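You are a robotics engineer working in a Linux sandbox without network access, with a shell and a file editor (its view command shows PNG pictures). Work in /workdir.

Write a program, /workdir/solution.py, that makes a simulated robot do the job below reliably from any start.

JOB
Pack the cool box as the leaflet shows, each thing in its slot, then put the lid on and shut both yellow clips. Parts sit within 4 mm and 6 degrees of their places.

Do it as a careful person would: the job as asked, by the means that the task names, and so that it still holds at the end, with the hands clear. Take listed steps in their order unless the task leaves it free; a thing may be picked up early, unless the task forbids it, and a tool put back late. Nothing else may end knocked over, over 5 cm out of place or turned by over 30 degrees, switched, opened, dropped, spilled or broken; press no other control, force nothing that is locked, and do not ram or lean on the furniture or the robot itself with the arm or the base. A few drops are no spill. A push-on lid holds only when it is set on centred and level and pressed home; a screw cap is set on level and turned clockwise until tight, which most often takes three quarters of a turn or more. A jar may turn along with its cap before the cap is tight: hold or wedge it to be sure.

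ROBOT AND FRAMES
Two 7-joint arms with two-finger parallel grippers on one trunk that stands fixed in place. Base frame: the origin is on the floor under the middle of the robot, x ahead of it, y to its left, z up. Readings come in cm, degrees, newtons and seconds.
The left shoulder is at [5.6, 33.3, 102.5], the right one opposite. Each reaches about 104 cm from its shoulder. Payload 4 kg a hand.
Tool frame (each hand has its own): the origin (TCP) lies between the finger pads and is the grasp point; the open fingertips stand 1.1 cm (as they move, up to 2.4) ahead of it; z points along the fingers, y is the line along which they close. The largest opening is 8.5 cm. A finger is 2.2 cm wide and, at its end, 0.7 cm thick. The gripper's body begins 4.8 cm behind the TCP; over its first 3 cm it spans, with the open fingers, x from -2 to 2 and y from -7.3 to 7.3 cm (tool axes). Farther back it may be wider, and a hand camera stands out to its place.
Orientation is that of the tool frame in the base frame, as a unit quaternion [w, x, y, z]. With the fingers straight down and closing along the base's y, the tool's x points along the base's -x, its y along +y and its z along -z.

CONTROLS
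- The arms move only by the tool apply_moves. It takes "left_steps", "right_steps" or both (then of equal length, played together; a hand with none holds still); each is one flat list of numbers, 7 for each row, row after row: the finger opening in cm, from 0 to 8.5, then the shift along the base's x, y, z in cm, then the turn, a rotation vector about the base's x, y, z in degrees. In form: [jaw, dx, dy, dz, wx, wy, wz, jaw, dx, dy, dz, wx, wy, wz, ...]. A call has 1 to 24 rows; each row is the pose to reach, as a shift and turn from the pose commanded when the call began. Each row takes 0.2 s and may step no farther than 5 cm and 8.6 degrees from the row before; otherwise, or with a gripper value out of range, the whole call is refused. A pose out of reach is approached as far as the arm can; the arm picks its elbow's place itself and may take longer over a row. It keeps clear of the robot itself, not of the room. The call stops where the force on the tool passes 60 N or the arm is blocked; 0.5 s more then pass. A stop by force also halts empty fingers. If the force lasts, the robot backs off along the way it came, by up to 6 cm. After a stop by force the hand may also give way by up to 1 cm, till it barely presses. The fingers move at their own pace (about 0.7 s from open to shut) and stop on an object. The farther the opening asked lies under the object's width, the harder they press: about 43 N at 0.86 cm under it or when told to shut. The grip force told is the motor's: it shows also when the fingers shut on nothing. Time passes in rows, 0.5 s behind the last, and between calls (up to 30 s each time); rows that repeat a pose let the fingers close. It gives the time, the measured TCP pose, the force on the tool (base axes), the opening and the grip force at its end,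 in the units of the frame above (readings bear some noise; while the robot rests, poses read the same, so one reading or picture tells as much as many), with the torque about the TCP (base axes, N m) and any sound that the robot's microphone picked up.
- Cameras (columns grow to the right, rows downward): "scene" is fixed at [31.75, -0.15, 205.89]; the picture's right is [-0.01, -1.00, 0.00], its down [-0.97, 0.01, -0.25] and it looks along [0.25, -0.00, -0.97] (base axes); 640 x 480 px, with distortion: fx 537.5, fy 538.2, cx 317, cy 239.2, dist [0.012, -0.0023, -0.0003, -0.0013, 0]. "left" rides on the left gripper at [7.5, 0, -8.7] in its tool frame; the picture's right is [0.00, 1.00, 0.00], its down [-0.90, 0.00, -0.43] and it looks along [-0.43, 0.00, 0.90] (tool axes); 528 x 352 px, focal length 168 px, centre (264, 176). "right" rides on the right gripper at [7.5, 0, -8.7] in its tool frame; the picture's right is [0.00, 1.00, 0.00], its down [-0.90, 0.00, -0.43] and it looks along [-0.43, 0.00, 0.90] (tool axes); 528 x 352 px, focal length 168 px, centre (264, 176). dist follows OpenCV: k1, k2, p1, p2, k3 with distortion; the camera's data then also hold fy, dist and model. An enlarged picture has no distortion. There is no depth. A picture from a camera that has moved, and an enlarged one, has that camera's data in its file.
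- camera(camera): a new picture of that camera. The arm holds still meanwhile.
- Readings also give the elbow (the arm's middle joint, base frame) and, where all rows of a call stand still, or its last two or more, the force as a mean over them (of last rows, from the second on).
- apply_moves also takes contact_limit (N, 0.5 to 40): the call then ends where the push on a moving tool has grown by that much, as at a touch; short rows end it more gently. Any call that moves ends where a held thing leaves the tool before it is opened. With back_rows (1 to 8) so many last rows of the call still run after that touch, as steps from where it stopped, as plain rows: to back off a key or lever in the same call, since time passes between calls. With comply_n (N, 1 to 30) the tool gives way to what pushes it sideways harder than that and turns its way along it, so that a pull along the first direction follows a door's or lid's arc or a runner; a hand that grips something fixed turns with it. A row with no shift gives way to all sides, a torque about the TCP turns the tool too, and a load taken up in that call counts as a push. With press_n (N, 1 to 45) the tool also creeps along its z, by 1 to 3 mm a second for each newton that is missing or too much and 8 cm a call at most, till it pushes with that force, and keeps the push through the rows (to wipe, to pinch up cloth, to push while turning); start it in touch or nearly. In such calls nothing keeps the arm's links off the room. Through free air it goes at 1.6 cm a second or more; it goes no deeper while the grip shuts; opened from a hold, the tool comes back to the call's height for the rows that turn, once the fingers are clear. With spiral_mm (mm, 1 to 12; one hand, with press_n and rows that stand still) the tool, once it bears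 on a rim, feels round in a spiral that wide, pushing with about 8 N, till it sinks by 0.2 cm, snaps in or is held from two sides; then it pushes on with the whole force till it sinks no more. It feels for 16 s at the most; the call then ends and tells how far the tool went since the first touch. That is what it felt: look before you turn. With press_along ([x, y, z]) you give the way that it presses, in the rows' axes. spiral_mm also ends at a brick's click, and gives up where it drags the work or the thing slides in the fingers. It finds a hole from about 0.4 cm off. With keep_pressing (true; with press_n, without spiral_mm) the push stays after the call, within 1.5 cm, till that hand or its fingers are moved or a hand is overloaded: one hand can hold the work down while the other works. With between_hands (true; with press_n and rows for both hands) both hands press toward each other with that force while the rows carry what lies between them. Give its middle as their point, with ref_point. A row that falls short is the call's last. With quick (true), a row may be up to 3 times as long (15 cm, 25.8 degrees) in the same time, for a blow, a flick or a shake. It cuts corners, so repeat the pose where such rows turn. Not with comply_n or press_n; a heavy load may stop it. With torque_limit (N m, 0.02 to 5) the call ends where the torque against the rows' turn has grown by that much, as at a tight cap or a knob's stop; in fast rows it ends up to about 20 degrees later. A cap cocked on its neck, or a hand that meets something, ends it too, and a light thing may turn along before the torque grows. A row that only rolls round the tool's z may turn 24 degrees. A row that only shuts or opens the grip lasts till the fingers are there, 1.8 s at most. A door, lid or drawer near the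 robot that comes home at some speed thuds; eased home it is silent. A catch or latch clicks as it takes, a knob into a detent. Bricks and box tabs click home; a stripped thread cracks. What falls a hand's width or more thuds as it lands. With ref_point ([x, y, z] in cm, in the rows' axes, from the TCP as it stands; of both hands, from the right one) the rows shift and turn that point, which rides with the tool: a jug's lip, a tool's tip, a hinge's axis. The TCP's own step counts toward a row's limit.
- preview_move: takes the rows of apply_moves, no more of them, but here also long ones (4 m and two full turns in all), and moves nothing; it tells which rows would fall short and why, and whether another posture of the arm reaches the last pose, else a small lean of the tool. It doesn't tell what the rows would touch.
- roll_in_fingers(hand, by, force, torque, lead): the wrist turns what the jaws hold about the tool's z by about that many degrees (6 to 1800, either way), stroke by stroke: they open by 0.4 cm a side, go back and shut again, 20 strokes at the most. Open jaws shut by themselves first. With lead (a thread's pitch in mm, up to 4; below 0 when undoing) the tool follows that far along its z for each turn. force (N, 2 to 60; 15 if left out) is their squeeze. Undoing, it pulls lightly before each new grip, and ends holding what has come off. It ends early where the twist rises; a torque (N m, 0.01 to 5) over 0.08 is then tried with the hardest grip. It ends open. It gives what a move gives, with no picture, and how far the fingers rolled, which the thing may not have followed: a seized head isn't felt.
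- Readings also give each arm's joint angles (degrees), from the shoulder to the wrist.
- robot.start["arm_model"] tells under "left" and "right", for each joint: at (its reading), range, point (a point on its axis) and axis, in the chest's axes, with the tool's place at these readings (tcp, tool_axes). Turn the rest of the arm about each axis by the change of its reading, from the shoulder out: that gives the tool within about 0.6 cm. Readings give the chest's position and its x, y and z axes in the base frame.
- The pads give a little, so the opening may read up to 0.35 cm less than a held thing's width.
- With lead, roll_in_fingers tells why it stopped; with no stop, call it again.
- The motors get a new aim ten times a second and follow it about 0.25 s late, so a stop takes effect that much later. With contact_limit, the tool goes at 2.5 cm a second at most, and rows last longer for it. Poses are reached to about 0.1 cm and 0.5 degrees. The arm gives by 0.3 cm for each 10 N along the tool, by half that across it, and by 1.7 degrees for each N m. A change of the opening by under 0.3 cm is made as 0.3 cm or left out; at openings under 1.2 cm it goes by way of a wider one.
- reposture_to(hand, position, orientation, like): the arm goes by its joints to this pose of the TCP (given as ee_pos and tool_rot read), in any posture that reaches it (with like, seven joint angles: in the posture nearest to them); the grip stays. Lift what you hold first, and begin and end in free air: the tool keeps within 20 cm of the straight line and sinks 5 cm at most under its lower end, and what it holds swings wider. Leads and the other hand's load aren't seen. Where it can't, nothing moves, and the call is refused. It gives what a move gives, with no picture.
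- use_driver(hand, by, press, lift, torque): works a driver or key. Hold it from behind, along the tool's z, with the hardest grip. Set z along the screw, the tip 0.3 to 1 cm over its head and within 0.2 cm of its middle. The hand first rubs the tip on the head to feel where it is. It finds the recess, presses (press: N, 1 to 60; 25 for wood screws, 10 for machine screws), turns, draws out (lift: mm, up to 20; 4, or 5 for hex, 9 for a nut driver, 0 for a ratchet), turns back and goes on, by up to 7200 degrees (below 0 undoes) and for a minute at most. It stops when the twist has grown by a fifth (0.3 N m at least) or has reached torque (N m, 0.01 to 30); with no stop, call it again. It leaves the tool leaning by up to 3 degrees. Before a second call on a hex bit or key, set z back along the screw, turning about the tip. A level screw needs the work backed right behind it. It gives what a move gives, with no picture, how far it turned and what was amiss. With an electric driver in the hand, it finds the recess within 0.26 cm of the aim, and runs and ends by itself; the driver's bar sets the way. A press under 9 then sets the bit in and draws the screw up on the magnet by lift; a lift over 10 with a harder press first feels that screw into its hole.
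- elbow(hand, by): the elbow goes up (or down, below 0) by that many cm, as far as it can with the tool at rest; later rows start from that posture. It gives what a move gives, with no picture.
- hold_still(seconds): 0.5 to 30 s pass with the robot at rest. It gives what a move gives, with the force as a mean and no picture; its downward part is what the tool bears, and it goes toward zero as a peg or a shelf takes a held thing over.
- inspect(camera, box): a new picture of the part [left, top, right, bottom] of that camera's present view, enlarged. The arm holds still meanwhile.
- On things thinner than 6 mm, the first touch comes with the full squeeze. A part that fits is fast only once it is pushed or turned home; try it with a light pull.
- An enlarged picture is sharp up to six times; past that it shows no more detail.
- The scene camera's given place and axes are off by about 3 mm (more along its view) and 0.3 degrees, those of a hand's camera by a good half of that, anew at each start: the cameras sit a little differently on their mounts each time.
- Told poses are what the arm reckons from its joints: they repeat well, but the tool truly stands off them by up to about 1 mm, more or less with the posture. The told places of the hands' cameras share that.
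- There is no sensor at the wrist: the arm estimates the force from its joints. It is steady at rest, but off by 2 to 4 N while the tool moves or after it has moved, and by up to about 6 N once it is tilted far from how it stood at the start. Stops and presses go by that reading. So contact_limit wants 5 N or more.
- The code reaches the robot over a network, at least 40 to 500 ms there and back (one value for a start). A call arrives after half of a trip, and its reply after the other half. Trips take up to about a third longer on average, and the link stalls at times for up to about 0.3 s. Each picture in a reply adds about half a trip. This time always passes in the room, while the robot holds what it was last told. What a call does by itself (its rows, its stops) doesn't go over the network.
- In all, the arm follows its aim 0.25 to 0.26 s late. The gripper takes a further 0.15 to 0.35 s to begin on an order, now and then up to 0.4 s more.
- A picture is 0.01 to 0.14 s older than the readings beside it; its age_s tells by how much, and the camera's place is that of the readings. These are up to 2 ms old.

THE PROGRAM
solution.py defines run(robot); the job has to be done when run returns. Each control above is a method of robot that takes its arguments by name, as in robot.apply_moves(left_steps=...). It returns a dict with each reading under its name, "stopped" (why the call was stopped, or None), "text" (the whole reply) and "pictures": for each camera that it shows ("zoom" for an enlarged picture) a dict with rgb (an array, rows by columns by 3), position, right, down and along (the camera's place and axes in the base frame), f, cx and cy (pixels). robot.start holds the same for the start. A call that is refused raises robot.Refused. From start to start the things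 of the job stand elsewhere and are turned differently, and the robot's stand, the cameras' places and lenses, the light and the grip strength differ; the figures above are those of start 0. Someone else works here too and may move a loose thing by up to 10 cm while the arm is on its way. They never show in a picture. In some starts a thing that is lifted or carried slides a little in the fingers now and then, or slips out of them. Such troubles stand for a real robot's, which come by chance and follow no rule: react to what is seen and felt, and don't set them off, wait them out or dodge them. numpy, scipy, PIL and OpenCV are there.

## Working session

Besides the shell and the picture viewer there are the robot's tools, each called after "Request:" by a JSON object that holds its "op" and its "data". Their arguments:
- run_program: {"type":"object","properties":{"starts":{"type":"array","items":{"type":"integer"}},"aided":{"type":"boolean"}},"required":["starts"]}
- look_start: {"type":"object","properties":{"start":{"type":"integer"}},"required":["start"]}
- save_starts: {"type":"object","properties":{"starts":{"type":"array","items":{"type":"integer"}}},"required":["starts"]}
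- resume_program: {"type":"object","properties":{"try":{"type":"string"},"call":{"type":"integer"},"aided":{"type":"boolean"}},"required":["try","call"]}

Start 0 reads:
clock: 0.0
left_ee_pos: [26.22, 61.04, 111.04]
left_tool_rot: [-0.001, 0.005, 1.0, -0.001]
left_wrist_force: [0.0, 0.0, 0.0]
left_wrist_torque: [0.0, 0.0, 0.0]
left_gripper_width: 8.53
left_grip_force: 0.1
left_joint angles: [-55.1, 4.5, -0.8, 90.0, 0.1, 85.6, -125.1]
left_elbow: [7.41, 35.99, 144.4]
right_ee_pos: [43.97, -13.47, 108.19]
right_tool_rot: [0.001, 0.0, 1.0, 0.001]
right_wrist_force: [0.0, 0.0, 0.0]
right_wrist_torque: [0.0, 0.0, 0.0]
right_gripper_width: 8.53
right_grip_force: 0.0
right_joint angles: [-0.4, 20.1, -40.0, 80.2, 12.8, 84.2, 140.8]
right_elbow: [20.1, -33.81, 142.11]
chest position: [0.0, -0.01, 102.5]
chest axes: [[1.0, 0.0, 0.0], [0.0, 1.0, 0.0], [0.0, 0.0, 1.0]]
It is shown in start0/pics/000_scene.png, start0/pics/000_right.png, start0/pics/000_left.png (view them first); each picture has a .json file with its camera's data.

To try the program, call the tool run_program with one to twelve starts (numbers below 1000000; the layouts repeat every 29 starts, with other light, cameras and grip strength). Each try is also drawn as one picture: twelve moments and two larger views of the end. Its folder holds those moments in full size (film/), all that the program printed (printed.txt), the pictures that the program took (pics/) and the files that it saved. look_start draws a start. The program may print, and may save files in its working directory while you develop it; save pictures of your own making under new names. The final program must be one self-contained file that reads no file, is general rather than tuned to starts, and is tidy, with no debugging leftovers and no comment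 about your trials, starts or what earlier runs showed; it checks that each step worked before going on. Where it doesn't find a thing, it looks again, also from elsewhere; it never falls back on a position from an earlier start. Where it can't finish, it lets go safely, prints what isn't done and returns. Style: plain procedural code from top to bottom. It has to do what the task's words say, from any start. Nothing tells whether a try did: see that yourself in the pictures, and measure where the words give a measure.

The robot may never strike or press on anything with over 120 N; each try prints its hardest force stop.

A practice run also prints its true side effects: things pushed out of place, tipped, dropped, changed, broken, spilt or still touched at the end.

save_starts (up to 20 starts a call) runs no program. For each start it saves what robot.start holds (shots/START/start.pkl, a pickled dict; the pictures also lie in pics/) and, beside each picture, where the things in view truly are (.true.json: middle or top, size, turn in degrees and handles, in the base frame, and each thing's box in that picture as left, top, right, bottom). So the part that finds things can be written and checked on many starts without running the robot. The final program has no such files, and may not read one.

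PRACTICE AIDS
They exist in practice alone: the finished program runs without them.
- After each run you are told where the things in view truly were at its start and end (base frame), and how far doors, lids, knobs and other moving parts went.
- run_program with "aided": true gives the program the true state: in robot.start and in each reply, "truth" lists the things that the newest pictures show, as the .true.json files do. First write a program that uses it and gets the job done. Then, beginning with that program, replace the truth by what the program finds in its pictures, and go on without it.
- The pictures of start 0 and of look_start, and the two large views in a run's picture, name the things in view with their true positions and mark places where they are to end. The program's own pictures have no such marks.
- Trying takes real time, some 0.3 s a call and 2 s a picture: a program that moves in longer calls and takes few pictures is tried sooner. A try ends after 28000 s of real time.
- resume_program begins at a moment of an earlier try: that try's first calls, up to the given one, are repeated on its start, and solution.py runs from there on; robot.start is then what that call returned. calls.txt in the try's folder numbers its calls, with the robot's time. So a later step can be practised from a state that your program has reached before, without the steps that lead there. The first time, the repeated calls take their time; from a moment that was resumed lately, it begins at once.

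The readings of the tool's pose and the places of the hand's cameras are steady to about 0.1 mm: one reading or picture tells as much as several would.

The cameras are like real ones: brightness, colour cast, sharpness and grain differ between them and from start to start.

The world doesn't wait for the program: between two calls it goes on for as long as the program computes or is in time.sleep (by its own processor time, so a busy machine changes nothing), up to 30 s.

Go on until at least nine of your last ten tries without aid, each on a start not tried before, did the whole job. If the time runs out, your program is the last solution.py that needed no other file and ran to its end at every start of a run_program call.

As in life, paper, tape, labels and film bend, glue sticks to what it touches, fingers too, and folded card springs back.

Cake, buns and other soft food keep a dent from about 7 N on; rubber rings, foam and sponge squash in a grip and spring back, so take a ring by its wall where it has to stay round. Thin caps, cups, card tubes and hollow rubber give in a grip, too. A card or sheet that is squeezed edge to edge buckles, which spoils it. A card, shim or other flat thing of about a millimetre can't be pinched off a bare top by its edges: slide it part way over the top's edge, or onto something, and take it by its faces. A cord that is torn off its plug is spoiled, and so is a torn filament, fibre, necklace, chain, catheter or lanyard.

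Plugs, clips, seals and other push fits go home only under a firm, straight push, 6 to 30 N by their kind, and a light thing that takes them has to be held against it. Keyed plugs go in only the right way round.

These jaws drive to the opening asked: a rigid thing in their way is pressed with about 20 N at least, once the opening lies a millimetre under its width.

```bash
cd /workdir; ls -laR . | head -50; cat start0/pics/*.json; nproc; free -g; python3 -c "import cv2, scipy, numpy; print(cv2.__version__, scipy.__version__, numpy.__version__)"
```

```text
.:
total 16
drwxr-xr-x  4 agent agent 4096 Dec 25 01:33 .
drwxr-xr-x 22 root  root  4096 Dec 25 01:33 ..
drwxr-xr-x  2 agent agent 4096 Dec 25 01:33 pics
drwxr-xr-x  3 agent agent 4096 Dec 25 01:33 start0

./pics:
total 8
drwxr-xr-x 2 agent agent 4096 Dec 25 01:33 .
drwxr-xr-x 4 agent agent 4096 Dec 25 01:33 ..

./start0:
total 12
drwxr-xr-x 3 agent agent 4096 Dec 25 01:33 .
drwxr-xr-x 4 agent agent 4096 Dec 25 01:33 ..
drwxr-xr-x 2 agent agent 4096 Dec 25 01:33 pics

./start0/pics:
total 988
drwxr-xr-x 2 agent agent   4096 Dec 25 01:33 .
drwxr-xr-x 3 agent agent   4096 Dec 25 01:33 ..
-rw-r--r-- 1 agent agent    193 Jan  1  1970 000_left.json
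-rw-r--r-- 1 agent agent 250680 Jan  1  1970 000_left.png
-rw-r--r-- 1 agent agent    194 Jan  1  1970 000_right.json
-rw-r--r-- 1 agent agent 287104 Jan  1  1970 000_right.png
-rw-r--r-- 1 agent agent    273 Jan  1  1970 000_scene.json
-rw-r--r-- 1 agent agent 442400 Jan  1  1970 000_scene.png
{"position": [18.69, 61.11, 119.68], "right": [0.0099, 1.0, 0.0002], "down": [0.9038, -0.0091, 0.4278], "along": [0.4278, -0.004, -0.9039], "f": 168.2, "cx": 264.0, "cy": 176.0, "age_s": 0.024}{"position": [36.54, -13.54, 116.96], "right": [0.0002, 1.0, 0.0025], "down": [0.9028, -0.0013, 0.4301], "along": [0.4301, 0.0022, -0.9028], "f": 168.2, "cx": 264.0, "cy": 176.0, "age_s": 0.056}{"position": [31.75, -0.15, 205.89], "right": [-0.0076, -1.0, 0.0], "down": [-0.9688, 0.0074, -0.2478], "along": [0.2478, -0.0019, -0.9688], "f": 537.5, "cx": 317.0, "cy": 239.2, "fy": 538.2, "dist": [0.012, -0.0023, -0.0003, -0.0013, 0], "model": "radial", "age_s": 0.092}2
               total        used        free      shared  buff/cache   available
Mem:               3           0           3           0           0           3
Swap:              0           0           0
4.12.0 1.16.1 2.3.5
```

View /workdir/start0/pics/000_scene.png

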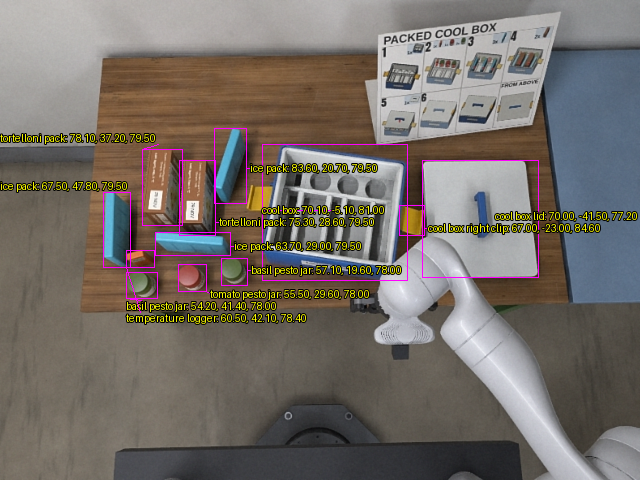

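View /workdir/start0/pics/000_right.png

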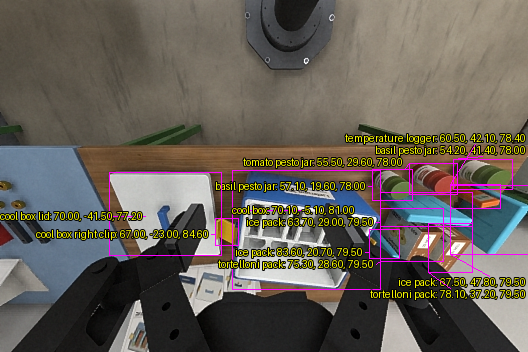

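View /workdir/start0/pics/000_left.png

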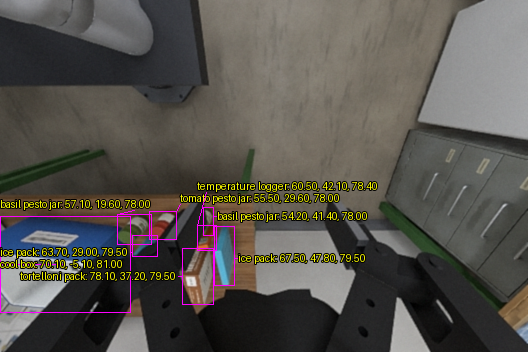

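Request:
{"op": "save_starts", "data": {"starts": [0,1,2,3,4,5,6,7,8,9,10,11,12,13,14]}}

```text
shots/0: start.pkl, pics/000_scene.true.json, pics/000_right.true.json, pics/000_left.true.json
shots/1: start.pkl, pics/000_scene.true.json, pics/000_right.true.json, pics/000_left.true.json
shots/2: start.pkl, pics/000_scene.true.json, pics/000_right.true.json, pics/000_left.true.json
shots/3: start.pkl, pics/000_scene.true.json, pics/000_right.true.json, pics/000_left.true.json
shots/4: start.pkl, pics/000_scene.true.json, pics/000_right.true.json, pics/000_left.true.json
shots/5: start.pkl, pics/000_scene.true.json, pics/000_right.true.json, pics/000_left.true.json
shots/6: start.pkl, pics/000_scene.true.json, pics/000_right.true.json, pics/000_left.true.json
shots/7: start.pkl, pics/000_scene.true.json, pics/000_right.true.json, pics/000_left.true.json
shots/8: start.pkl, pics/000_scene.true.json, pics/000_right.true.json, pics/000_left.true.json
shots/9: start.pkl, pics/000_scene.true.json, pics/000_right.true.json, pics/000_left.true.json
shots/10: start.pkl, pics/000_scene.true.json, pics/000_right.true.json, pics/000_left.true.json
shots/11: start.pkl, pics/000_scene.true.json, pics/000_right.true.json, pics/000_left.true.json
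shots/12: start.pkl, pics/000_scene.true.json, pics/000_right.true.json, pics/000_left.true.json
shots/13: start.pkl, pics/000_scene.true.json, pics/000_right.true.json, pics/000_left.true.json
shots/14: start.pkl, pics/000_scene.true.json, pics/000_right.true.json, pics/000_left.true.json
```

Request:
{"op": "look_start", "data": {"start": 1}}

```text
clock: 0.0
left_ee_pos: [45.05, 30.43, 109.02]
left_tool_rot: [0.0, -0.001, 1.0, 0.0]
left_wrist_force: [0.0, 0.0, 0.0]
left_wrist_torque: [0.0, 0.0, 0.0]
left_gripper_width: 8.5
left_grip_force: 0.0
left_joint angles: [-46.0, 39.4, -95.4, 84.6, 39.6, 97.6, 135.2]
left_elbow: [23.3, 52.69, 135.42]
right_ee_pos: [44.82, -10.14, 106.33]
right_tool_rot: [0.001, -0.001, 1.0, 0.0]
right_wrist_force: [0.0, 0.0, 0.0]
right_wrist_torque: [0.0, 0.0, 0.0]
right_gripper_width: 8.5
right_grip_force: 0.1
right_joint angles: [12.7, 21.6, -26.5, 78.9, 9.6, 81.6, 141.1]
right_elbow: [21.01, -30.22, 141.68]
chest position: [-0.01, 0.01, 102.48]
chest axes: [[1.0, 0.0, 0.0], [0.0, 1.0, 0.0], [0.0, 0.0, 1.0]]
pictures: runs/002_start1/pics/000_scene.png, runs/002_start1/pics/000_right.png, runs/002_start1/pics/000_left.png
```

```bash
cd /workdir; cat shots/0/pics/000_scene.true.json; echo; python3 -c "
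import pickle
s=pickle.load(open('shots/0/start.pkl','rb'))
for k,v in s.items():
    if k=='pictures':
        for c,p in v.items(): print(c,{a:(b.shape if hasattr(b,'shape') and b.ndim>1 else b) for a,b in p.items()})
    else: print(k,repr(v))
"; ls shots/0/pics
```

```text
{"time_s": 0.0, "things": [{"name": "cool box", "centre": [70.1, -5.1, 81.0], "size": [32.2, 26.4, 14.0], "yaw": -100.0, "tilt": 0, "foot_top_z": [74.0, 88.0], "box": [262, 144, 407, 280]}, {"name": "ice pack", "centre": [83.6, 20.7, 79.5], "size": [2.2, 16.0, 11.0], "yaw": -106.0, "tilt": 0, "foot_top_z": [74.0, 85.0], "box": [214, 128, 246, 203]}, {"name": "ice pack", "centre": [67.5, 47.8, 79.5], "size": [2.2, 16.0, 11.0], "yaw": -87.0, "tilt": 0, "foot_top_z": [74.0, 85.0], "box": [103, 192, 130, 267]}, {"name": "ice pack", "centre": [63.7, 29.0, 79.5], "size": [2.2, 16.0, 11.0], "yaw": -5.0, "tilt": 0, "foot_top_z": [74.0, 85.0], "box": [155, 232, 230, 255]}, {"name": "tortelloni pack", "centre": [75.3, 28.6, 79.5], "size": [11.0, 16.0, 5.5], "yaw": -92.0, "tilt": 90, "foot_top_z": [74.0, 85.0], "box": [179, 160, 215, 235]}, {"name": "tortelloni pack", "centre": [78.1, 37.2, 79.5], "size": [11.0, 16.0, 5.5], "yaw": -93.0, "tilt": 90, "foot_top_z": [74.0, 85.0], "box": [142, 149, 182, 225]}, {"name": "basil pesto jar", "centre": [57.1, 19.6, 78.0], "size": [5.2, 5.2, 8.0], "yaw": -84.0, "tilt": 0, "foot_top_z": [74.0, 82.0], "box": [221, 258, 247, 285]}, {"name": "tomato pesto jar", "centre": [55.5, 29.6, 78.0], "size": [5.2, 5.2, 8.0], "yaw": -109.0, "tilt": 0, "foot_top_z": [74.0, 82.0], "box": [178, 264, 206, 291]}, {"name": "basil pesto jar", "centre": [54.2, 41.4, 78.0], "size": [5.2, 5.2, 8.0], "yaw": -63.0, "tilt": 0, "foot_top_z": [74.0, 82.0], "box": [126, 272, 157, 298]}, {"name": "temperature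 logger", "centre": [60.5, 42.1, 78.4], "size": [1.6, 4.0, 8.8], "yaw": -165.0, "tilt": 0, "foot_top_z": [74.0, 82.8], "box": [126, 250, 154, 267]}, {"name": "cool box lid", "centre": [70.0, -41.5, 77.2], "size": [30.2, 26.4, 6.4], "yaw": 0.0, "tilt": 0, "foot_top_z": [74.0, 80.4], "box": [422, 160, 538, 277]}, {"name": "cool box right clip", "centre": [67.0, -23.0, 84.6], "handles": [[66.8, -24.4, 83.7]], "moves": "turns", "axis": [0.99, -0.17, 0.0], "pivot": [67.5, -20.5, 85.6], "now": 115.0, "shut_open": [0.0, 115.0], "box": [399, 205, 424, 235]}]}
stopped None
text 'clock: 0.0\nleft_ee_pos: [26.22, 61.04, 111.04]\nleft_tool_rot: [-0.001, 0.005, 1.0, -0.001]\nleft_wrist_force: [0.0, 0.0, 0.0]\nleft_wrist_torque: [0.0, 0.0, 0.0]\nleft_gripper_width: 8.53\nleft_grip_force: 0.1\nleft_joint angles: [-55.1, 4.5, -0.8, 90.0, 0.1, 85.6, -125.1]\nleft_elbow: [7.41, 35.99, 144.4]\nright_ee_pos: [43.97, -13.47, 108.19]\nright_tool_rot: [0.001, 0.0, 1.0, 0.001]\nright_wrist_force: [0.0, 0.0, 0.0]\nright_wrist_torque: [0.0, 0.0, 0.0]\nright_gripper_width: 8.53\nright_grip_force: 0.0\nright_joint angles: [-0.4, 20.1, -40.0, 80.2, 12.8, 84.2, 140.8]\nright_elbow: [20.1, -33.81, 142.11]\nchest position: [0.0, -0.01, 102.5]\nchest axes: [[1.0, 0.0, 0.0], [0.0, 1.0, 0.0], [0.0, 0.0, 1.0]]'
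clock 0.0
left_ee_pos [26.22, 61.04, 111.04]
left_tool_rot [-0.001, 0.005, 1.0, -0.001]
left_wrist_force [0.0, 0.0, 0.0]
left_wrist_torque [0.0, 0.0, 0.0]
left_gripper_width 8.53
left_grip_force 0.1
left_joint angles [-55.1, 4.5, -0.8, 90.0, 0.1, 85.6, -125.1]
left_elbow [7.41, 35.99, 144.4]
right_ee_pos [43.97, -13.47, 108.19]
right_tool_rot [0.001, 0.0, 1.0, 0.001]
right_wrist_force [0.0, 0.0, 0.0]
right_wrist_torque [0.0, 0.0, 0.0]
right_gripper_width 8.53
right_grip_force 0.0
right_joint angles [-0.4, 20.1, -40.0, 80.2, 12.8, 84.2, 140.8]
right_elbow [20.1, -33.81, 142.11]
chest position [0.0, -0.01, 102.5]
chest axes [[1.0, 0.0, 0.0], [0.0, 1.0, 0.0], [0.0, 0.0, 1.0]]
scene {'position': array([ 3.1750e+01, -1.5000e-01,  2.0589e+02]), 'right': array([-0.0076, -1.    ,  0.    ]), 'down': array([-0.9688,  0.0074, -0.2478]), 'along': array([ 0.2478, -0.0019, -0.9688]), 'f': 537.5, 'cx': 317.0, 'cy': 239.2, 'fy': 538.2, 'dist': array([ 0.012 , -0.0023, -0.0003, -0.0013,  0.    ]), 'model': 'radial', 'age_s': 0.092, 'rgb': (480, 640, 3)}
right {'position': array([ 36.54, -13.54, 116.96]), 'right': array([2.0e-04, 1.0e+00, 2.5e-03]), 'down': array([ 0.9028, -0.0013,  0.4301]), 'along': array([ 0.4301,  0.0022, -0.9028]), 'f': 168.2, 'cx': 264.0, 'cy': 176.0, 'age_s': 0.056, 'rgb': (352, 528, 3)}
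left {'position': array([ 18.69,  61.11, 119.68]), 'right': array([9.9e-03, 1.0e+00, 2.0e-04]), 'down': array([ 0.9038, -0.0091,  0.4278]), 'along': array([ 0.4278, -0.004 , -0.9039]), 'f': 168.2, 'cx': 264.0, 'cy': 176.0, 'age_s': 0.024, 'rgb': (352, 528, 3)}
arm_model {'left': {'at': [-55.1, 4.51, -0.75, 89.97, 0.06, 85.62, -125.09], 'range': [[-175.0, 175.0], [-126.0, 126.0], [-175.0, 175.0], [2.0, 145.0], [-175.0, 175.0], [-117.0, 117.0], [-175.0, 175.0]], 'point': [[6.0, 33.0, -12.84], [5.56, 33.31, 0.0], [5.98, 35.03, 20.97], [7.45, 36.01, 41.95], [20.08, 52.53, 40.32], [26.24, 61.1, 39.5], [26.24, 61.07, 22.75]], 'axis': [[0.0, 0.0, -1.0], [-0.8202, 0.5721, 0.0], [0.045, 0.0645, 0.9969], [-0.8126, 0.5828, -0.001], [0.581, 0.8101, -0.078], [-0.8126, 0.5828, 0.0], [-0.0009, -0.0013, -1.0]], 'slides': [False, False, False, False, False, False, False], 'tcp': [26.23, 61.05, 8.55], 'tool_axes': [[-1.0, 0.0097, 0.0009], [0.0097, 1.0, -0.0013], [-0.0009, -0.0013, -1.0]]}, 'right': {'at': [-0.35, 20.13, -39.98, 80.18, 12.83, 84.18, 140.84], 'range': [[-175.0, 175.0], [-126.0, 126.0], [-175.0, 175.0], [2.0, 145.0], [-175.0, 175.0], [-117.0, 117.0], [-175.0, 175.0]], 'point': [[6.0, -33.0, -12.84], [6.0, -33.54, 0.0], [13.23, -34.22, 19.75], [20.09, -33.77, 39.65], [35.79, -20.19, 37.71], [43.95, -13.52, 36.66], [43.96, -13.48, 19.91]], 'axis': [[0.0, 0.0, 1.0], [0.0062, 1.0, 0.0], [-0.3441, 0.0021, -0.9389], [-0.5985, 0.77, 0.2211], [-0.7715, -0.6284, 0.0996], [-0.6315, 0.7754, 0.0002], [-0.0013, -0.0013, 1.0]], 'slides': [False, False, False, False, False, False, False], 'tcp': [43.98, -13.46, 5.71], 'tool_axes': [[-1.0, 0.0, -0.0013], [0.0, 1.0, 0.0013], [0.0013, 0.0013, -1.0]]}}
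000_left.json
000_left.png
000_left.true.json
000_right.json
000_right.png
000_right.true.json
000_scene.json
000_scene.png
000_scene.true.json
```

View /workdir/runs/002_start1/pics/000_scene.png

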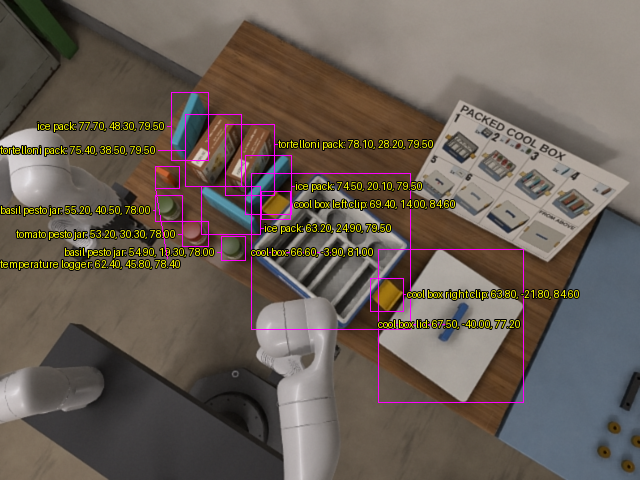

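```bash
cd /workdir; mkdir -p dev; cat > dev/mont.py <<'E'
import pickle,sys,numpy as np,cv2
def mont(ims,cols,fn,scale=1):
    h=max(i.shape[0] for i in ims); w=max(i.shape[1] for i in ims)
    rows=(len(ims)+cols-1)//cols
    M=np.zeros((rows*h,cols*w,3),np.uint8)
    for k,i in enumerate(ims):
        M[k//cols*h:k//cols*h+i.shape[0],k%cols*w:k%cols*w+i.shape[1]]=i
    if scale!=1: M=cv2.resize(M,None,fx=scale,fy=scale,interpolation=cv2.INTER_AREA)
    cv2.imwrite(fn,M[:,:,::-1])
if __name__=='__main__':
    ims=[]
    for s in range(2,14):
        d=pickle.load(open(f'shots/{s}/start.pkl','rb'))
        im=d['pictures']['scene']['rgb'].copy()
        cv2.putText(im,str(s),(5,25),0,0.8,(255,255,0),2)
        ims.append(im)
    mont(ims[:6],3,'dev/m1.png'); mont(ims[6:],3,'dev/m2.png')
E
python3 dev/mont.py; python3 - <<'E'
import json,pickle
for s in range(15):
    d=pickle.load(open(f'/workdir/shots/{s}/start.pkl','rb'))
    p=d['pictures']['scene']
    print(s,p['position'],p['along'],p['f'],d['left_ee_pos'],d['right_ee_pos'],d['chest position'])
    seen={}
    for c in ['scene','left','right']:
        for t in json.load(open(f'/workdir/shots/{s}/pics/000_{c}.true.json'))['things']:
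            seen[(t['name'],tuple(t['centre']))]=t
    for k,t in sorted(seen.items()):
        print('    ',{a:b for a,b in t.items() if a not in('box','moves','shut_open')}.values()) if s<5 else None
E
```

```text
0 [ 3.1750e+01 -1.5000e-01  2.0589e+02] [ 0.2478 -0.0019 -0.9688] 537.5 [26.22, 61.04, 111.04] [43.97, -13.47, 108.19] [0.0, -0.01, 102.5]
     dict_values(['basil pesto jar', [54.2, 41.4, 78.0], [5.2, 5.2, 8.0], -63.0, 0, [74.0, 82.0]])
     dict_values(['basil pesto jar', [57.1, 19.6, 78.0], [5.2, 5.2, 8.0], -84.0, 0, [74.0, 82.0]])
     dict_values(['cool box', [70.1, -5.1, 81.0], [32.2, 26.4, 14.0], -100.0, 0, [74.0, 88.0]])
     dict_values(['cool box lid', [70.0, -41.5, 77.2], [30.2, 26.4, 6.4], 0.0, 0, [74.0, 80.4]])
     dict_values(['cool box right clip', [67.0, -23.0, 84.6], [[66.8, -24.4, 83.7]], [0.99, -0.17, 0.0], [67.5, -20.5, 85.6], 115.0])
     dict_values(['ice pack', [63.7, 29.0, 79.5], [2.2, 16.0, 11.0], -5.0, 0, [74.0, 85.0]])
     dict_values(['ice pack', [67.5, 47.8, 79.5], [2.2, 16.0, 11.0], -87.0, 0, [74.0, 85.0]])
     dict_values(['ice pack', [83.6, 20.7, 79.5], [2.2, 16.0, 11.0], -106.0, 0, [74.0, 85.0]])
     dict_values(['temperature logger', [60.5, 42.1, 78.4], [1.6, 4.0, 8.8], -165.0, 0, [74.0, 82.8]])
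     dict_values(['tomato pesto jar', [55.5, 29.6, 78.0], [5.2, 5.2, 8.0], -109.0, 0, [74.0, 82.0]])
     dict_values(['tortelloni pack', [75.3, 28.6, 79.5], [11.0, 16.0, 5.5], -92.0, 90, [74.0, 85.0]])
     dict_values(['tortelloni pack', [78.1, 37.2, 79.5], [11.0, 16.0, 5.5], -93.0, 90, [74.0, 85.0]])
1 [ 43.51 -14.   198.47] [ 0.2026  0.1198 -0.9719] 461.5 [45.05, 30.43, 109.02] [44.82, -10.14, 106.33] [-0.01, 0.01, 102.48]
     dict_values(['basil pesto jar', [54.9, 19.3, 78.0], [5.2, 5.2, 8.0], -105.0, 0, [74.0, 82.0]])
     dict_values(['basil pesto jar', [55.2, 40.5, 78.0], [5.2, 5.2, 8.0], -100.0, 0, [74.0, 82.0]])
     dict_values(['cool box', [66.6, -3.9, 81.0], [32.2, 26.4, 14.0], -99.0, 0, [74.0, 88.0]])
     dict_values(['cool box left clip', [69.4, 14.0, 84.6], [[69.6, 15.5, 83.7]], [-0.99, 0.15, 0.0], [69.0, 11.5, 85.6], 115.0])
     dict_values(['cool box lid', [67.5, -40.0, 77.2], [30.2, 26.4, 6.4], -5.0, 0, [74.0, 80.4]])
     dict_values(['cool box right clip', [63.8, -21.8, 84.6], [[63.6, -23.2, 83.7]], [0.99, -0.15, 0.0], [64.2, -19.3, 85.6], 115.0])
     dict_values(['ice pack', [63.2, 24.9, 79.5], [2.2, 16.0, 11.0], -3.0, 0, [74.0, 85.0]])
     dict_values(['ice pack', [74.5, 20.1, 79.5], [2.2, 16.0, 11.0], -98.0, 0, [74.0, 85.0]])
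     dict_values(['ice pack', [77.7, 48.3, 79.5], [2.2, 16.0, 11.0], -77.0, 0, [74.0, 85.0]])
     dict_values(['temperature logger', [62.4, 45.8, 78.4], [1.6, 4.0, 8.8], -179.0, 0, [74.0, 82.8]])
     dict_values(['tomato pesto jar', [53.2, 30.3, 78.0], [5.2, 5.2, 8.0], -98.0, 0, [74.0, 82.0]])
     dict_values(['tortelloni pack', [75.4, 38.5, 79.5], [11.0, 16.0, 5.5], -89.0, 90, [74.0, 85.0]])
     dict_values(['tortelloni pack', [78.1, 28.2, 79.5], [11.0, 16.0, 5.5], -84.0, 90, [74.0, 85.0]])
2 [ 33.57  -3.46 197.75] [ 0.2195  0.0238 -0.9753] 508.7 [38.95, 24.41, 111.41] [45.5, -6.38, 108.04] [-0.0, -0.01, 102.48]
     dict_values(['basil pesto jar', [52.8, 21.8, 78.0], [5.2, 5.2, 8.0], -92.0, 0, [74.0, 82.0]])
     dict_values(['basil pesto jar', [54.6, 37.7, 78.0], [5.2, 5.2, 8.0], -96.0, 0, [74.0, 82.0]])
     dict_values(['cool box', [65.0, -1.2, 81.0], [32.2, 26.4, 14.0], -86.0, 0, [74.0, 88.0]])
     dict_values(['cool box left clip', [63.9, 16.9, 84.6], [[63.8, 18.3, 83.7]], [-1.0, -0.06, 0.0], [64.0, 14.4, 85.6], 115.0])
     dict_values(['cool box lid', [67.4, -34.2, 77.2], [30.2, 26.4, 6.4], -4.0, 0, [74.0, 80.4]])
     dict_values(['cool box right clip', [66.2, -19.3, 84.6], [[66.3, -20.8, 83.7]], [1.0, 0.06, 0.0], [66.0, -16.8, 85.6], 115.0])
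     dict_values(['ice pack', [61.9, 29.8, 79.5], [2.2, 16.0, 11.0], 0.0, 0, [74.0, 85.0]])
     dict_values(['ice pack', [72.1, 47.7, 79.5], [2.2, 16.0, 11.0], -92.0, 0, [74.0, 85.0]])
     dict_values(['ice pack', [80.0, 22.9, 79.5], [2.2, 16.0, 11.0], -93.0, 0, [74.0, 85.0]])
     dict_values(['temperature logger', [60.5, 43.1, 78.4], [1.6, 4.0, 8.8], 166.0, 0, [74.0, 82.8]])
     dict_values(['tomato pesto jar', [54.4, 29.0, 78.0], [5.2, 5.2, 8.0], -82.0, 0, [74.0, 82.0]])
     dict_values(['tortelloni pack', [75.4, 38.0, 79.5], [11.0, 16.0, 5.5], -85.0, 90, [74.0, 85.0]])
     dict_values(['tortelloni pack', [81.5, 29.3, 79.5], [11.0, 16.0, 5.5], -87.0, 90, [74.0, 85.0]])
3 [ 26.   -19.29 196.92] [ 0.3603  0.0918 -0.9283] 506.4 [49.75, 34.75, 106.36] [37.35, -4.65, 106.79] [0.01, 0.0, 102.48]
     dict_values(['basil pesto jar', [53.1, 21.2, 78.0], [5.2, 5.2, 8.0], -85.0, 0, [74.0, 82.0]])
     dict_values(['basil pesto jar', [57.2, 42.2, 78.0], [5.2, 5.2, 8.0], -94.0, 0, [74.0, 82.0]])
     dict_values(['cool box', [68.3, -3.2, 81.0], [32.2, 26.4, 14.0], -75.0, 0, [74.0, 88.0]])
     dict_values(['cool box left clip', [63.4, 14.2, 84.6], [[63.0, 15.7, 83.7]], [-0.96, -0.27, 0.0], [64.1, 11.8, 85.6], 115.0])
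     dict_values(['cool box lid', [68.4, -41.4, 77.2], [30.2, 26.4, 6.4], 13.0, 0, [74.0, 80.4]])
     dict_values(['ice pack', [62.3, 29.4, 79.5], [2.2, 16.0, 11.0], 7.0, 0, [74.0, 85.0]])
     dict_values(['ice pack', [75.4, 21.0, 79.5], [2.2, 16.0, 11.0], -90.0, 0, [74.0, 85.0]])
     dict_values(['ice pack', [76.6, 48.1, 79.5], [2.2, 16.0, 11.0], -124.0, 0, [74.0, 85.0]])
     dict_values(['temperature logger', [63.4, 41.7, 78.4], [1.6, 4.0, 8.8], 177.0, 0, [74.0, 82.8]])
     dict_values(['tomato pesto jar', [54.0, 29.6, 78.0], [5.2, 5.2, 8.0], -83.0, 0, [74.0, 82.0]])
     dict_values(['tortelloni pack', [75.2, 36.1, 79.5], [11.0, 16.0, 5.5], -81.0, 90, [74.0, 85.0]])
     dict_values(['tortelloni pack', [81.8, 27.1, 79.5], [11.0, 16.0, 5.5], -89.0, 90, [74.0, 85.0]])
4 [ 27.87  31.09 199.89] [ 0.2883 -0.1961 -0.9372] 449.0 [26.56, 61.16, 106.71] [37.25, -5.15, 104.78] [-0.01, 0.01, 102.48]
     dict_values(['basil pesto jar', [55.1, 39.8, 78.0], [5.2, 5.2, 8.0], -90.0, 0, [74.0, 82.0]])
     dict_values(['basil pesto jar', [56.3, 16.4, 78.0], [5.2, 5.2, 8.0], -101.0, 0, [74.0, 82.0]])
     dict_values(['cool box', [67.7, -4.8, 81.0], [32.2, 26.4, 14.0], -90.0, 0, [74.0, 88.0]])
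     dict_values(['cool box left clip', [67.9, 13.4, 84.6], [[67.9, 14.8, 83.7]], [-1.0, 0.01, 0.0], [67.9, 10.8, 85.6], 115.0])
     dict_values(['cool box lid', [68.1, -38.4, 77.2], [30.2, 26.4, 6.4], 9.0, 0, [74.0, 80.4]])
     dict_values(['cool box right clip', [67.6, -22.9, 84.6], [[67.6, -24.3, 83.7]], [1.0, -0.01, 0.0], [67.6, -20.3, 85.6], 115.0])
     dict_values(['ice pack', [63.2, 26.4, 79.5], [2.2, 16.0, 11.0], 7.0, 0, [74.0, 85.0]])
     dict_values(['ice pack', [77.3, 46.9, 79.5], [2.2, 16.0, 11.0], -106.0, 0, [74.0, 85.0]])
     dict_values(['ice pack', [78.7, 20.1, 79.5], [2.2, 16.0, 11.0], -85.0, 0, [74.0, 85.0]])
     dict_values(['temperature logger', [60.4, 41.7, 78.4], [1.6, 4.0, 8.8], 173.0, 0, [74.0, 82.8]])
     dict_values(['tomato pesto jar', [53.0, 25.1, 78.0], [5.2, 5.2, 8.0], -85.0, 0, [74.0, 82.0]])
     dict_values(['tortelloni pack', [76.1, 38.2, 79.5], [11.0, 16.0, 5.5], -87.0, 90, [74.0, 85.0]])
     dict_values(['tortelloni pack', [76.9, 29.6, 79.5], [11.0, 16.0, 5.5], -92.0, 90, [74.0, 85.0]])
5 [ 43.6  -62.02 179.16] [ 0.2796  0.4307 -0.8581] 394.3 [44.49, 31.25, 106.21] [44.05, -13.14, 109.83] [0.0, -0.01, 102.48]
6 [ 38.18 -31.85 194.49] [ 0.2171  0.2609 -0.9406] 402.4 [45.06, 30.47, 110.95] [44.37, -11.86, 106.05] [0.01, -0.01, 102.5]
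7 [ 47.13 -16.71 196.97] [ 0.145   0.1461 -0.9786] 412.2 [51.4, 35.88, 103.04] [45.1, -9.0, 103.45] [0.01, -0.01, 102.49]
8 [ 23.95 -43.83 228.4 ] [ 0.2944  0.2583 -0.9201] 617.1 [46.37, 28.26, 106.2] [45.53, -6.8, 107.03] [-0.0, 0.01, 102.47]
9 [ 28.65 -30.61 226.91] [ 0.2319  0.1933 -0.9533] 593.3 [49.93, 38.01, 107.3] [37.31, -4.81, 107.26] [-0.0, 0.0, 102.49]
10 [ 27.18 -20.94 189.49] [ 0.298   0.1967 -0.9341] 483.4 [48.95, 36.18, 102.45] [45.43, -7.01, 105.23] [-0.0, 0.01, 102.49]
11 [ 32.58 -10.77 198.81] [ 0.2903  0.0788 -0.9537] 494.2 [38.96, 24.45, 112.57] [43.79, -13.91, 107.7] [-0.01, 0.0, 102.49]
12 [ 29.52  -1.13 207.11] [ 0.263  -0.0081 -0.9648] 561.3 [26.1, 61.29, 111.54] [37.36, -4.5, 103.68] [0.01, 0.01, 102.47]
13 [ 35.84 -14.04 196.26] [ 0.2492  0.1206 -0.9609] 461.9 [46.48, 37.22, 105.8] [44.64, -11.15, 108.27] [-0.0, 0.0, 102.49]
14 [ 42.43 -10.39 198.  ] [ 0.1947  0.1107 -0.9746] 473.1 [45.99, 28.92, 102.0] [53.36, -10.42, 102.51] [0.01, 0.0, 102.49]
```

View /workdir/dev/m1.png

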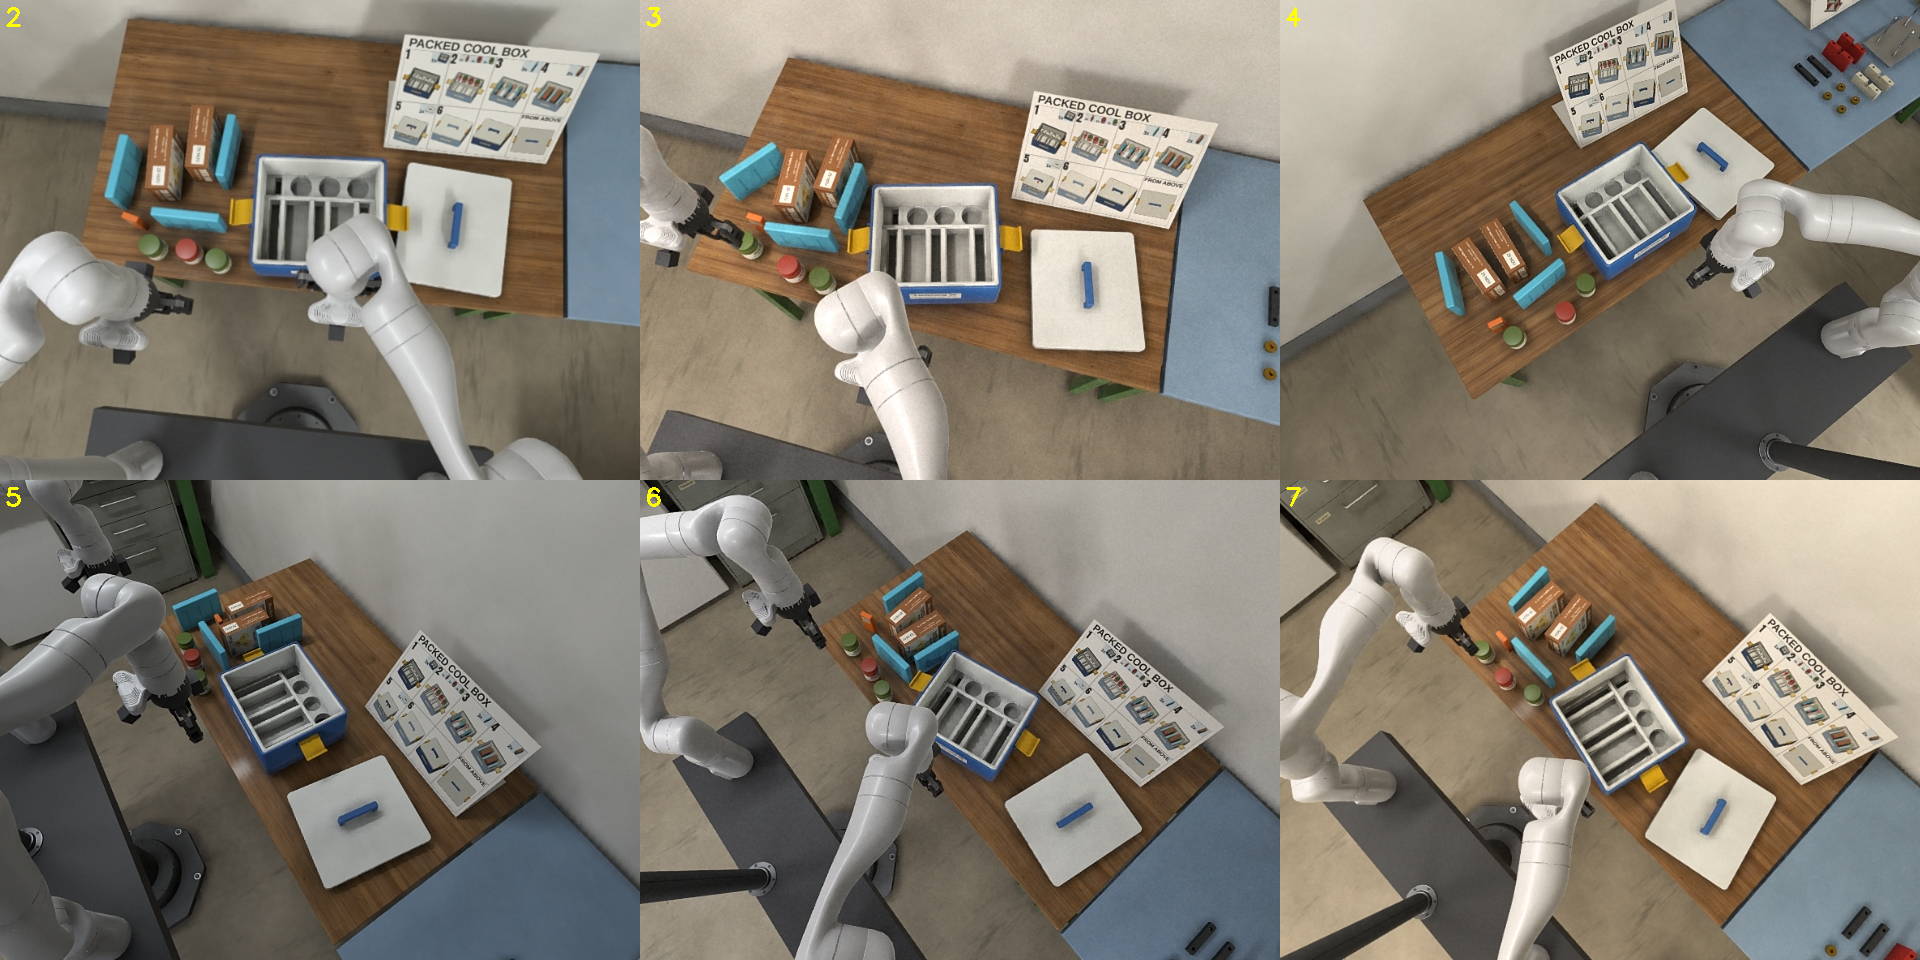

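View /workdir/dev/m2.png

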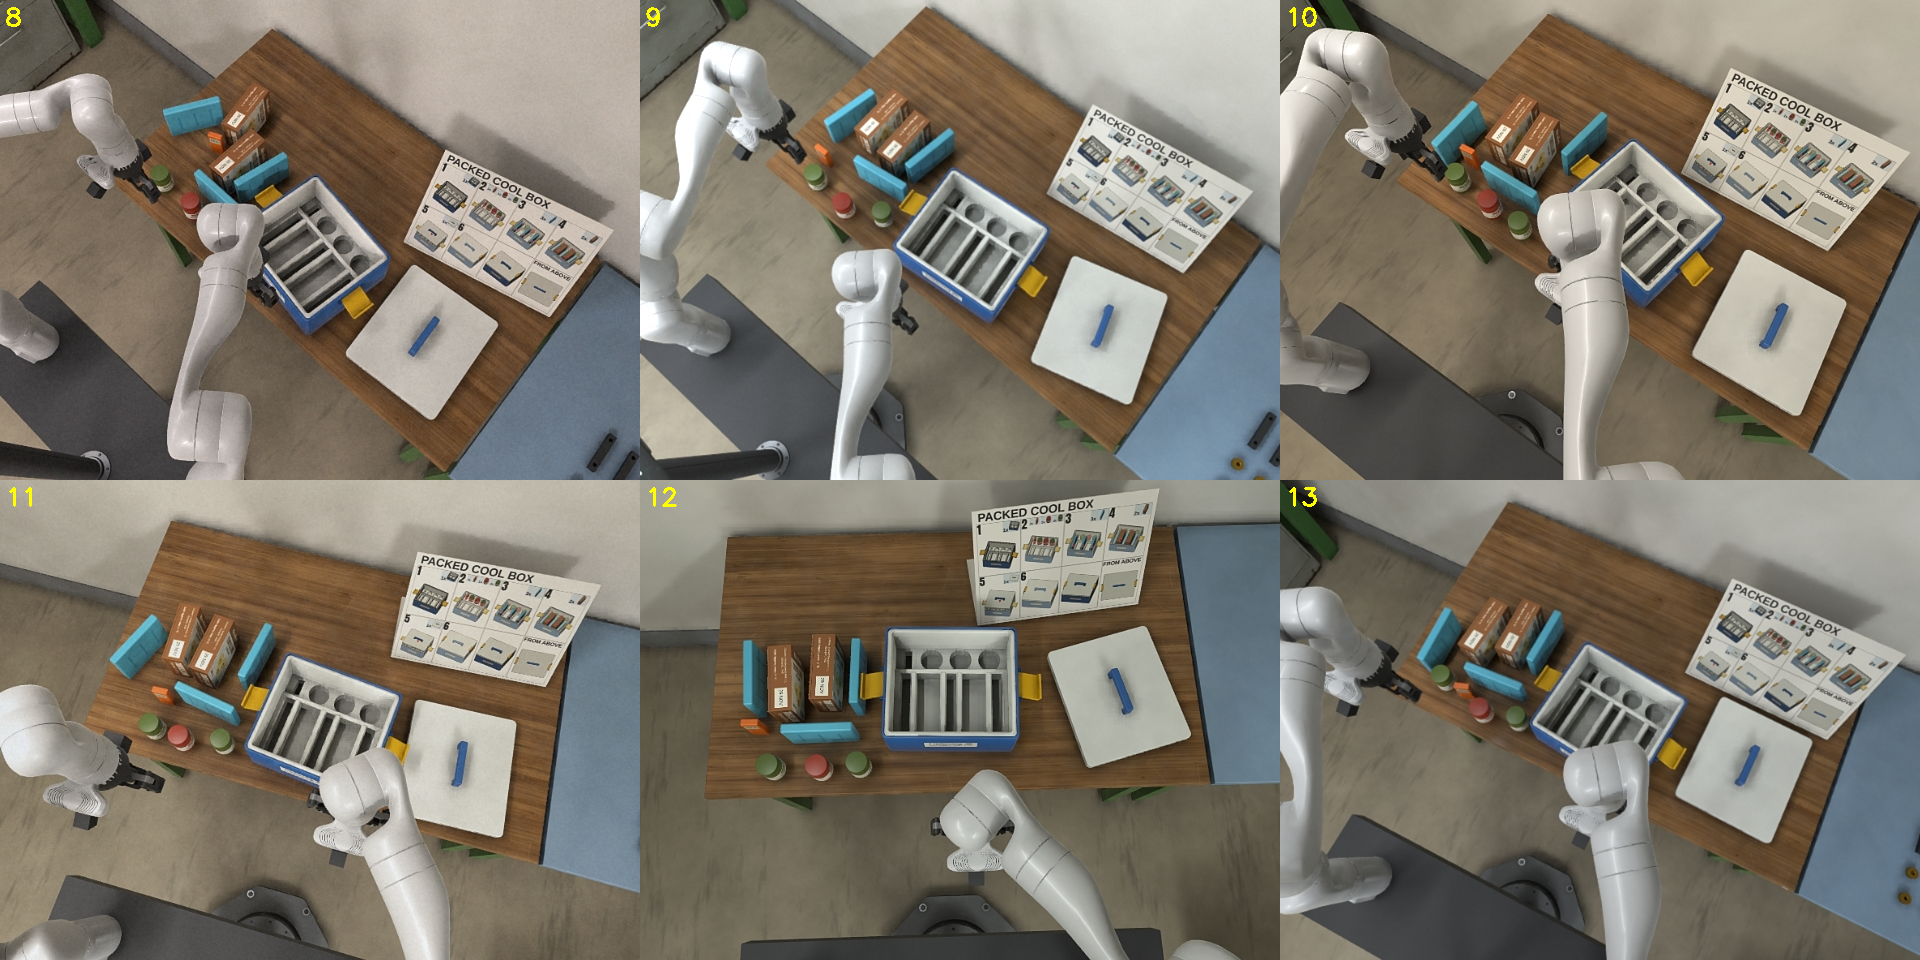

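```bash
cd /workdir; cat > solution.py <<'E'
import numpy as np, cv2
def run(robot):
    def z(name, box, cam='scene'):
        r = robot.inspect(camera=cam, box=box)
        p = r['pictures']['zoom']
        print(name, p['rgb'].shape, {k:v for k,v in p.items() if k!='rgb'})
        print(r['text'])
        cv2.imwrite(name+'.png', p['rgb'][:,:,::-1])
    z('leaf', [365,5,565,150])
    z('leafa', [375,30,475,105])
    z('leafb', [460,15,560,90])
    z('leafc', [370,85,470,150])
    z('leafd', [450,75,550,140])
    z('box', [240,135,430,280])
    z('items', [90,120,270,305])
    z('lid', [400,150,560,285])
E
```

```text
(no output)
```

Request:
{"op": "run_program", "data": {"starts": [0], "aided": true}}

```text
start 0: the program ran to its end; ended at 3 s after 8 calls; force stops 0; side effects: none; picture: runs/003_start0/film.png
truly, at the start (base frame, cm): cool box middle [70.1, -5.1, 81.0], turned -100.0 degrees; ice pack middle [83.6, 20.7, 79.5], turned -106.0 degrees; ice pack middle [67.5, 47.8, 79.5], turned -87.0 degrees; ice pack middle [63.7, 29.0, 79.5], turned -5.0 degrees; tortelloni pack middle [75.3, 28.6, 79.5], turned -92.0 degrees; tortelloni pack middle [78.1, 37.2, 79.5], turned -93.0 degrees; basil pesto jar middle [57.1, 19.6, 78.0], turned -84.0 degrees; tomato pesto jar middle [55.5, 29.6, 78.0], turned -109.0 degrees; basil pesto jar middle [54.2, 41.4, 78.0], turned -63.0 degrees; temperature logger middle [60.5, 42.1, 78.4], turned -165.0 degrees; cool box lid middle [70.0, -41.5, 77.2], turned 0.0 degrees; cool box right clip middle [67.0, -23.0, 84.6], turned to 115.0 degrees (shut 0.0, open 115.0)
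truly, at the end (base frame, cm): cool box middle [70.1, -5.1, 81.0], turned -100.0 degrees; ice pack middle [83.6, 20.7, 79.5], turned -106.0 degrees; ice pack middle [67.5, 47.8, 79.5], turned -87.0 degrees; ice pack middle [63.7, 29.0, 79.5], turned -5.0 degrees; tortelloni pack middle [75.3, 28.6, 79.5], turned -92.0 degrees; tortelloni pack middle [78.1, 37.2, 79.5], turned -93.0 degrees; basil pesto jar middle [57.1, 19.6, 78.0], turned -84.0 degrees; tomato pesto jar middle [55.5, 29.6, 78.0], turned -109.0 degrees; basil pesto jar middle [54.2, 41.4, 78.0], turned -63.0 degrees; temperature logger middle [60.5, 42.1, 78.4], turned -165.0 degrees; cool box lid middle [70.0, -41.5, 77.2], turned 0.0 degrees; cool box right clip middle [67.0, -23.0, 84.6], turned to 115.0 degrees (shut 0.0, open 115.0)
truly, parts that move: cool box right clip turns from 0 (shut) to 115 (open) degrees: 115 at the start, 115 to 115 on the way, 115 at the end
rray([ 3.1750e+01, -1.5000e-01,  2.0589e+02]), 'right': array([-0.0076, -1.    ,  0.    ]), 'down': array([-0.9688,  0.0074, -0.2478]), 'along': array([ 0.2478, -0.0019, -0.9688]), 'f': 1721.6, 'cx': -153.8, 'cy': 756.0, 'age_s': 0.079}
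3.20 times; it has an f, cx and cy of its own
leafa (480, 640, 3) {'position': array([ 3.1750e+01, -1.5000e-01,  2.0589e+02]), 'right': array([-0.0076, -1.    ,  0.    ]), 'down': array([-0.9688,  0.0074, -0.2478]), 'along': array([ 0.2478, -0.0019, -0.9688]), 'f': 3441.8, 'cx': -371.7, 'cy': 1336.2, 'age_s': 0.066}
6.40 times; it has an f, cx and cy of its own
leafb (480, 640, 3) {'position': array([ 3.1750e+01, -1.5000e-01,  2.0589e+02]), 'right': array([-0.0076, -1.    ,  0.    ]), 'down': array([-0.9688,  0.0074, -0.2478]), 'along': array([ 0.2478, -0.0019, -0.9688]), 'f': 3444.6, 'cx': -915.5, 'cy': 1432.0, 'age_s': 0.109}
6.41 times; it has an f, cx and cy of its own
leafc (480, 640, 3) {'position': array([ 3.1750e+01, -1.5000e-01,  2.0589e+02]), 'right': array([-0.0076, -1.    ,  0.    ]), 'down': array([-0.9688,  0.0074, -0.2478]), 'along': array([ 0.2478, -0.0019, -0.9688]), 'f': 3441.8, 'cx': -339.5, 'cy': 1017.5, 'age_s': 0.085}
6.40 times; it has an f, cx and cy of its own
leafd (480, 640, 3) {'position': array([ 3.1750e+01, -1.5000e-01,  2.0589e+02]), 'right': array([-0.0076, -1.    ,  0.    ]), 'down': array([-0.9688,  0.0074, -0.2478]), 'along': array([ 0.2478, -0.0019, -0.9688]), 'f': 3444.6, 'cx': -852.3, 'cy': 1081.4, 'age_s': 0.112}
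6.41 times; it has an f, cx and cy of its own
box (480, 640, 3) {'position': array([ 3.1750e+01, -1.5000e-01,  2.0589e+02]), 'right': array([-0.0076, -1.    ,  0.    ]), 'down': array([-0.9688,  0.0074, -0.2478]), 'along': array([ 0.2478, -0.0019, -0.9688]), 'f': 1782.0, 'cx': 260.1, 'cy': 344.7, 'age_s': 0.098}
3.32 times; it has an f, cx and cy of its own
items (480, 640, 3) {'position': array([ 3.1750e+01, -1.5000e-01,  2.0589e+02]), 'right': array([-0.0076, -1.    ,  0.    ]), 'down': array([-0.9688,  0.0074, -0.2478]), 'along': array([ 0.2478, -0.0019, -0.9688]), 'f': 1397.7, 'cx': 675.0, 'cy': 309.0, 'age_s': 0.095}
2.60 times; it has an f, cx and cy of its own
lid (480, 640, 3) {'position': array([ 3.1750e+01, -1.5000e-01,  2.0589e+02]), 'right': array([-0.0076, -1.    ,  0.    ]), 'down': array([-0.9688,  0.0074, -0.2478]), 'along': array([ 0.2478, -0.0019, -0.9688]), 'f': 1914.7, 'cx': -260.6, 'cy': 317.0, 'age_s': 0.072}
3.56 times; it has an f, cx and cy of its own
```

```bash
cd /workdir; ls -R runs/003_start0 | head -60; cat runs/003_start0/calls.txt; cd runs/003_start0; python3 - <<'E'
import cv2,sys,glob
sys.path.insert(0,'/workdir/dev')
from mont import mont
L=lambda n: cv2.imread(glob.glob(f'**/{n}.png',recursive=True)[0])[:,:,::-1]
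mont([L(n) for n in ['leafa','leafb','leafc','leafd']],2,'/workdir/dev/m1.png')
mont([L(n) for n in ['leaf','box','items','lid']],2,'/workdir/dev/m2.png')
E
```

```text
runs/003_start0:
box.png
calls.txt
film
film.png
items.png
leaf.png
leafa.png
leafb.png
leafc.png
leafd.png
lid.png
pics
printed.txt
solution.py

runs/003_start0/film:
00_0s.png
01_0s.png
02_0s.png
03_0s.png
04_0s.png
05_0s.png
06_3s.png
07_3s.png
08_3s.png
09_3s.png
10_3s.png
11_3s.png

runs/003_start0/pics:
000_left.json
000_left.png
000_right.json
000_right.png
000_scene.json
000_scene.png
001_zoom.json
001_zoom.png
002_zoom.json
002_zoom.png
003_zoom.json
003_zoom.png
004_zoom.json
004_zoom.png
005_zoom.json
005_zoom.png
006_zoom.json
006_zoom.png
007_zoom.json
007_zoom.png
008_zoom.json
008_zoom.png
1 0.1 s inspect
2 0.4 s inspect
3 0.8 s inspect
4 1.1 s inspect
5 1.4 s inspect
6 1.7 s inspect
7 2.1 s inspect
8 2.4 s inspect
```

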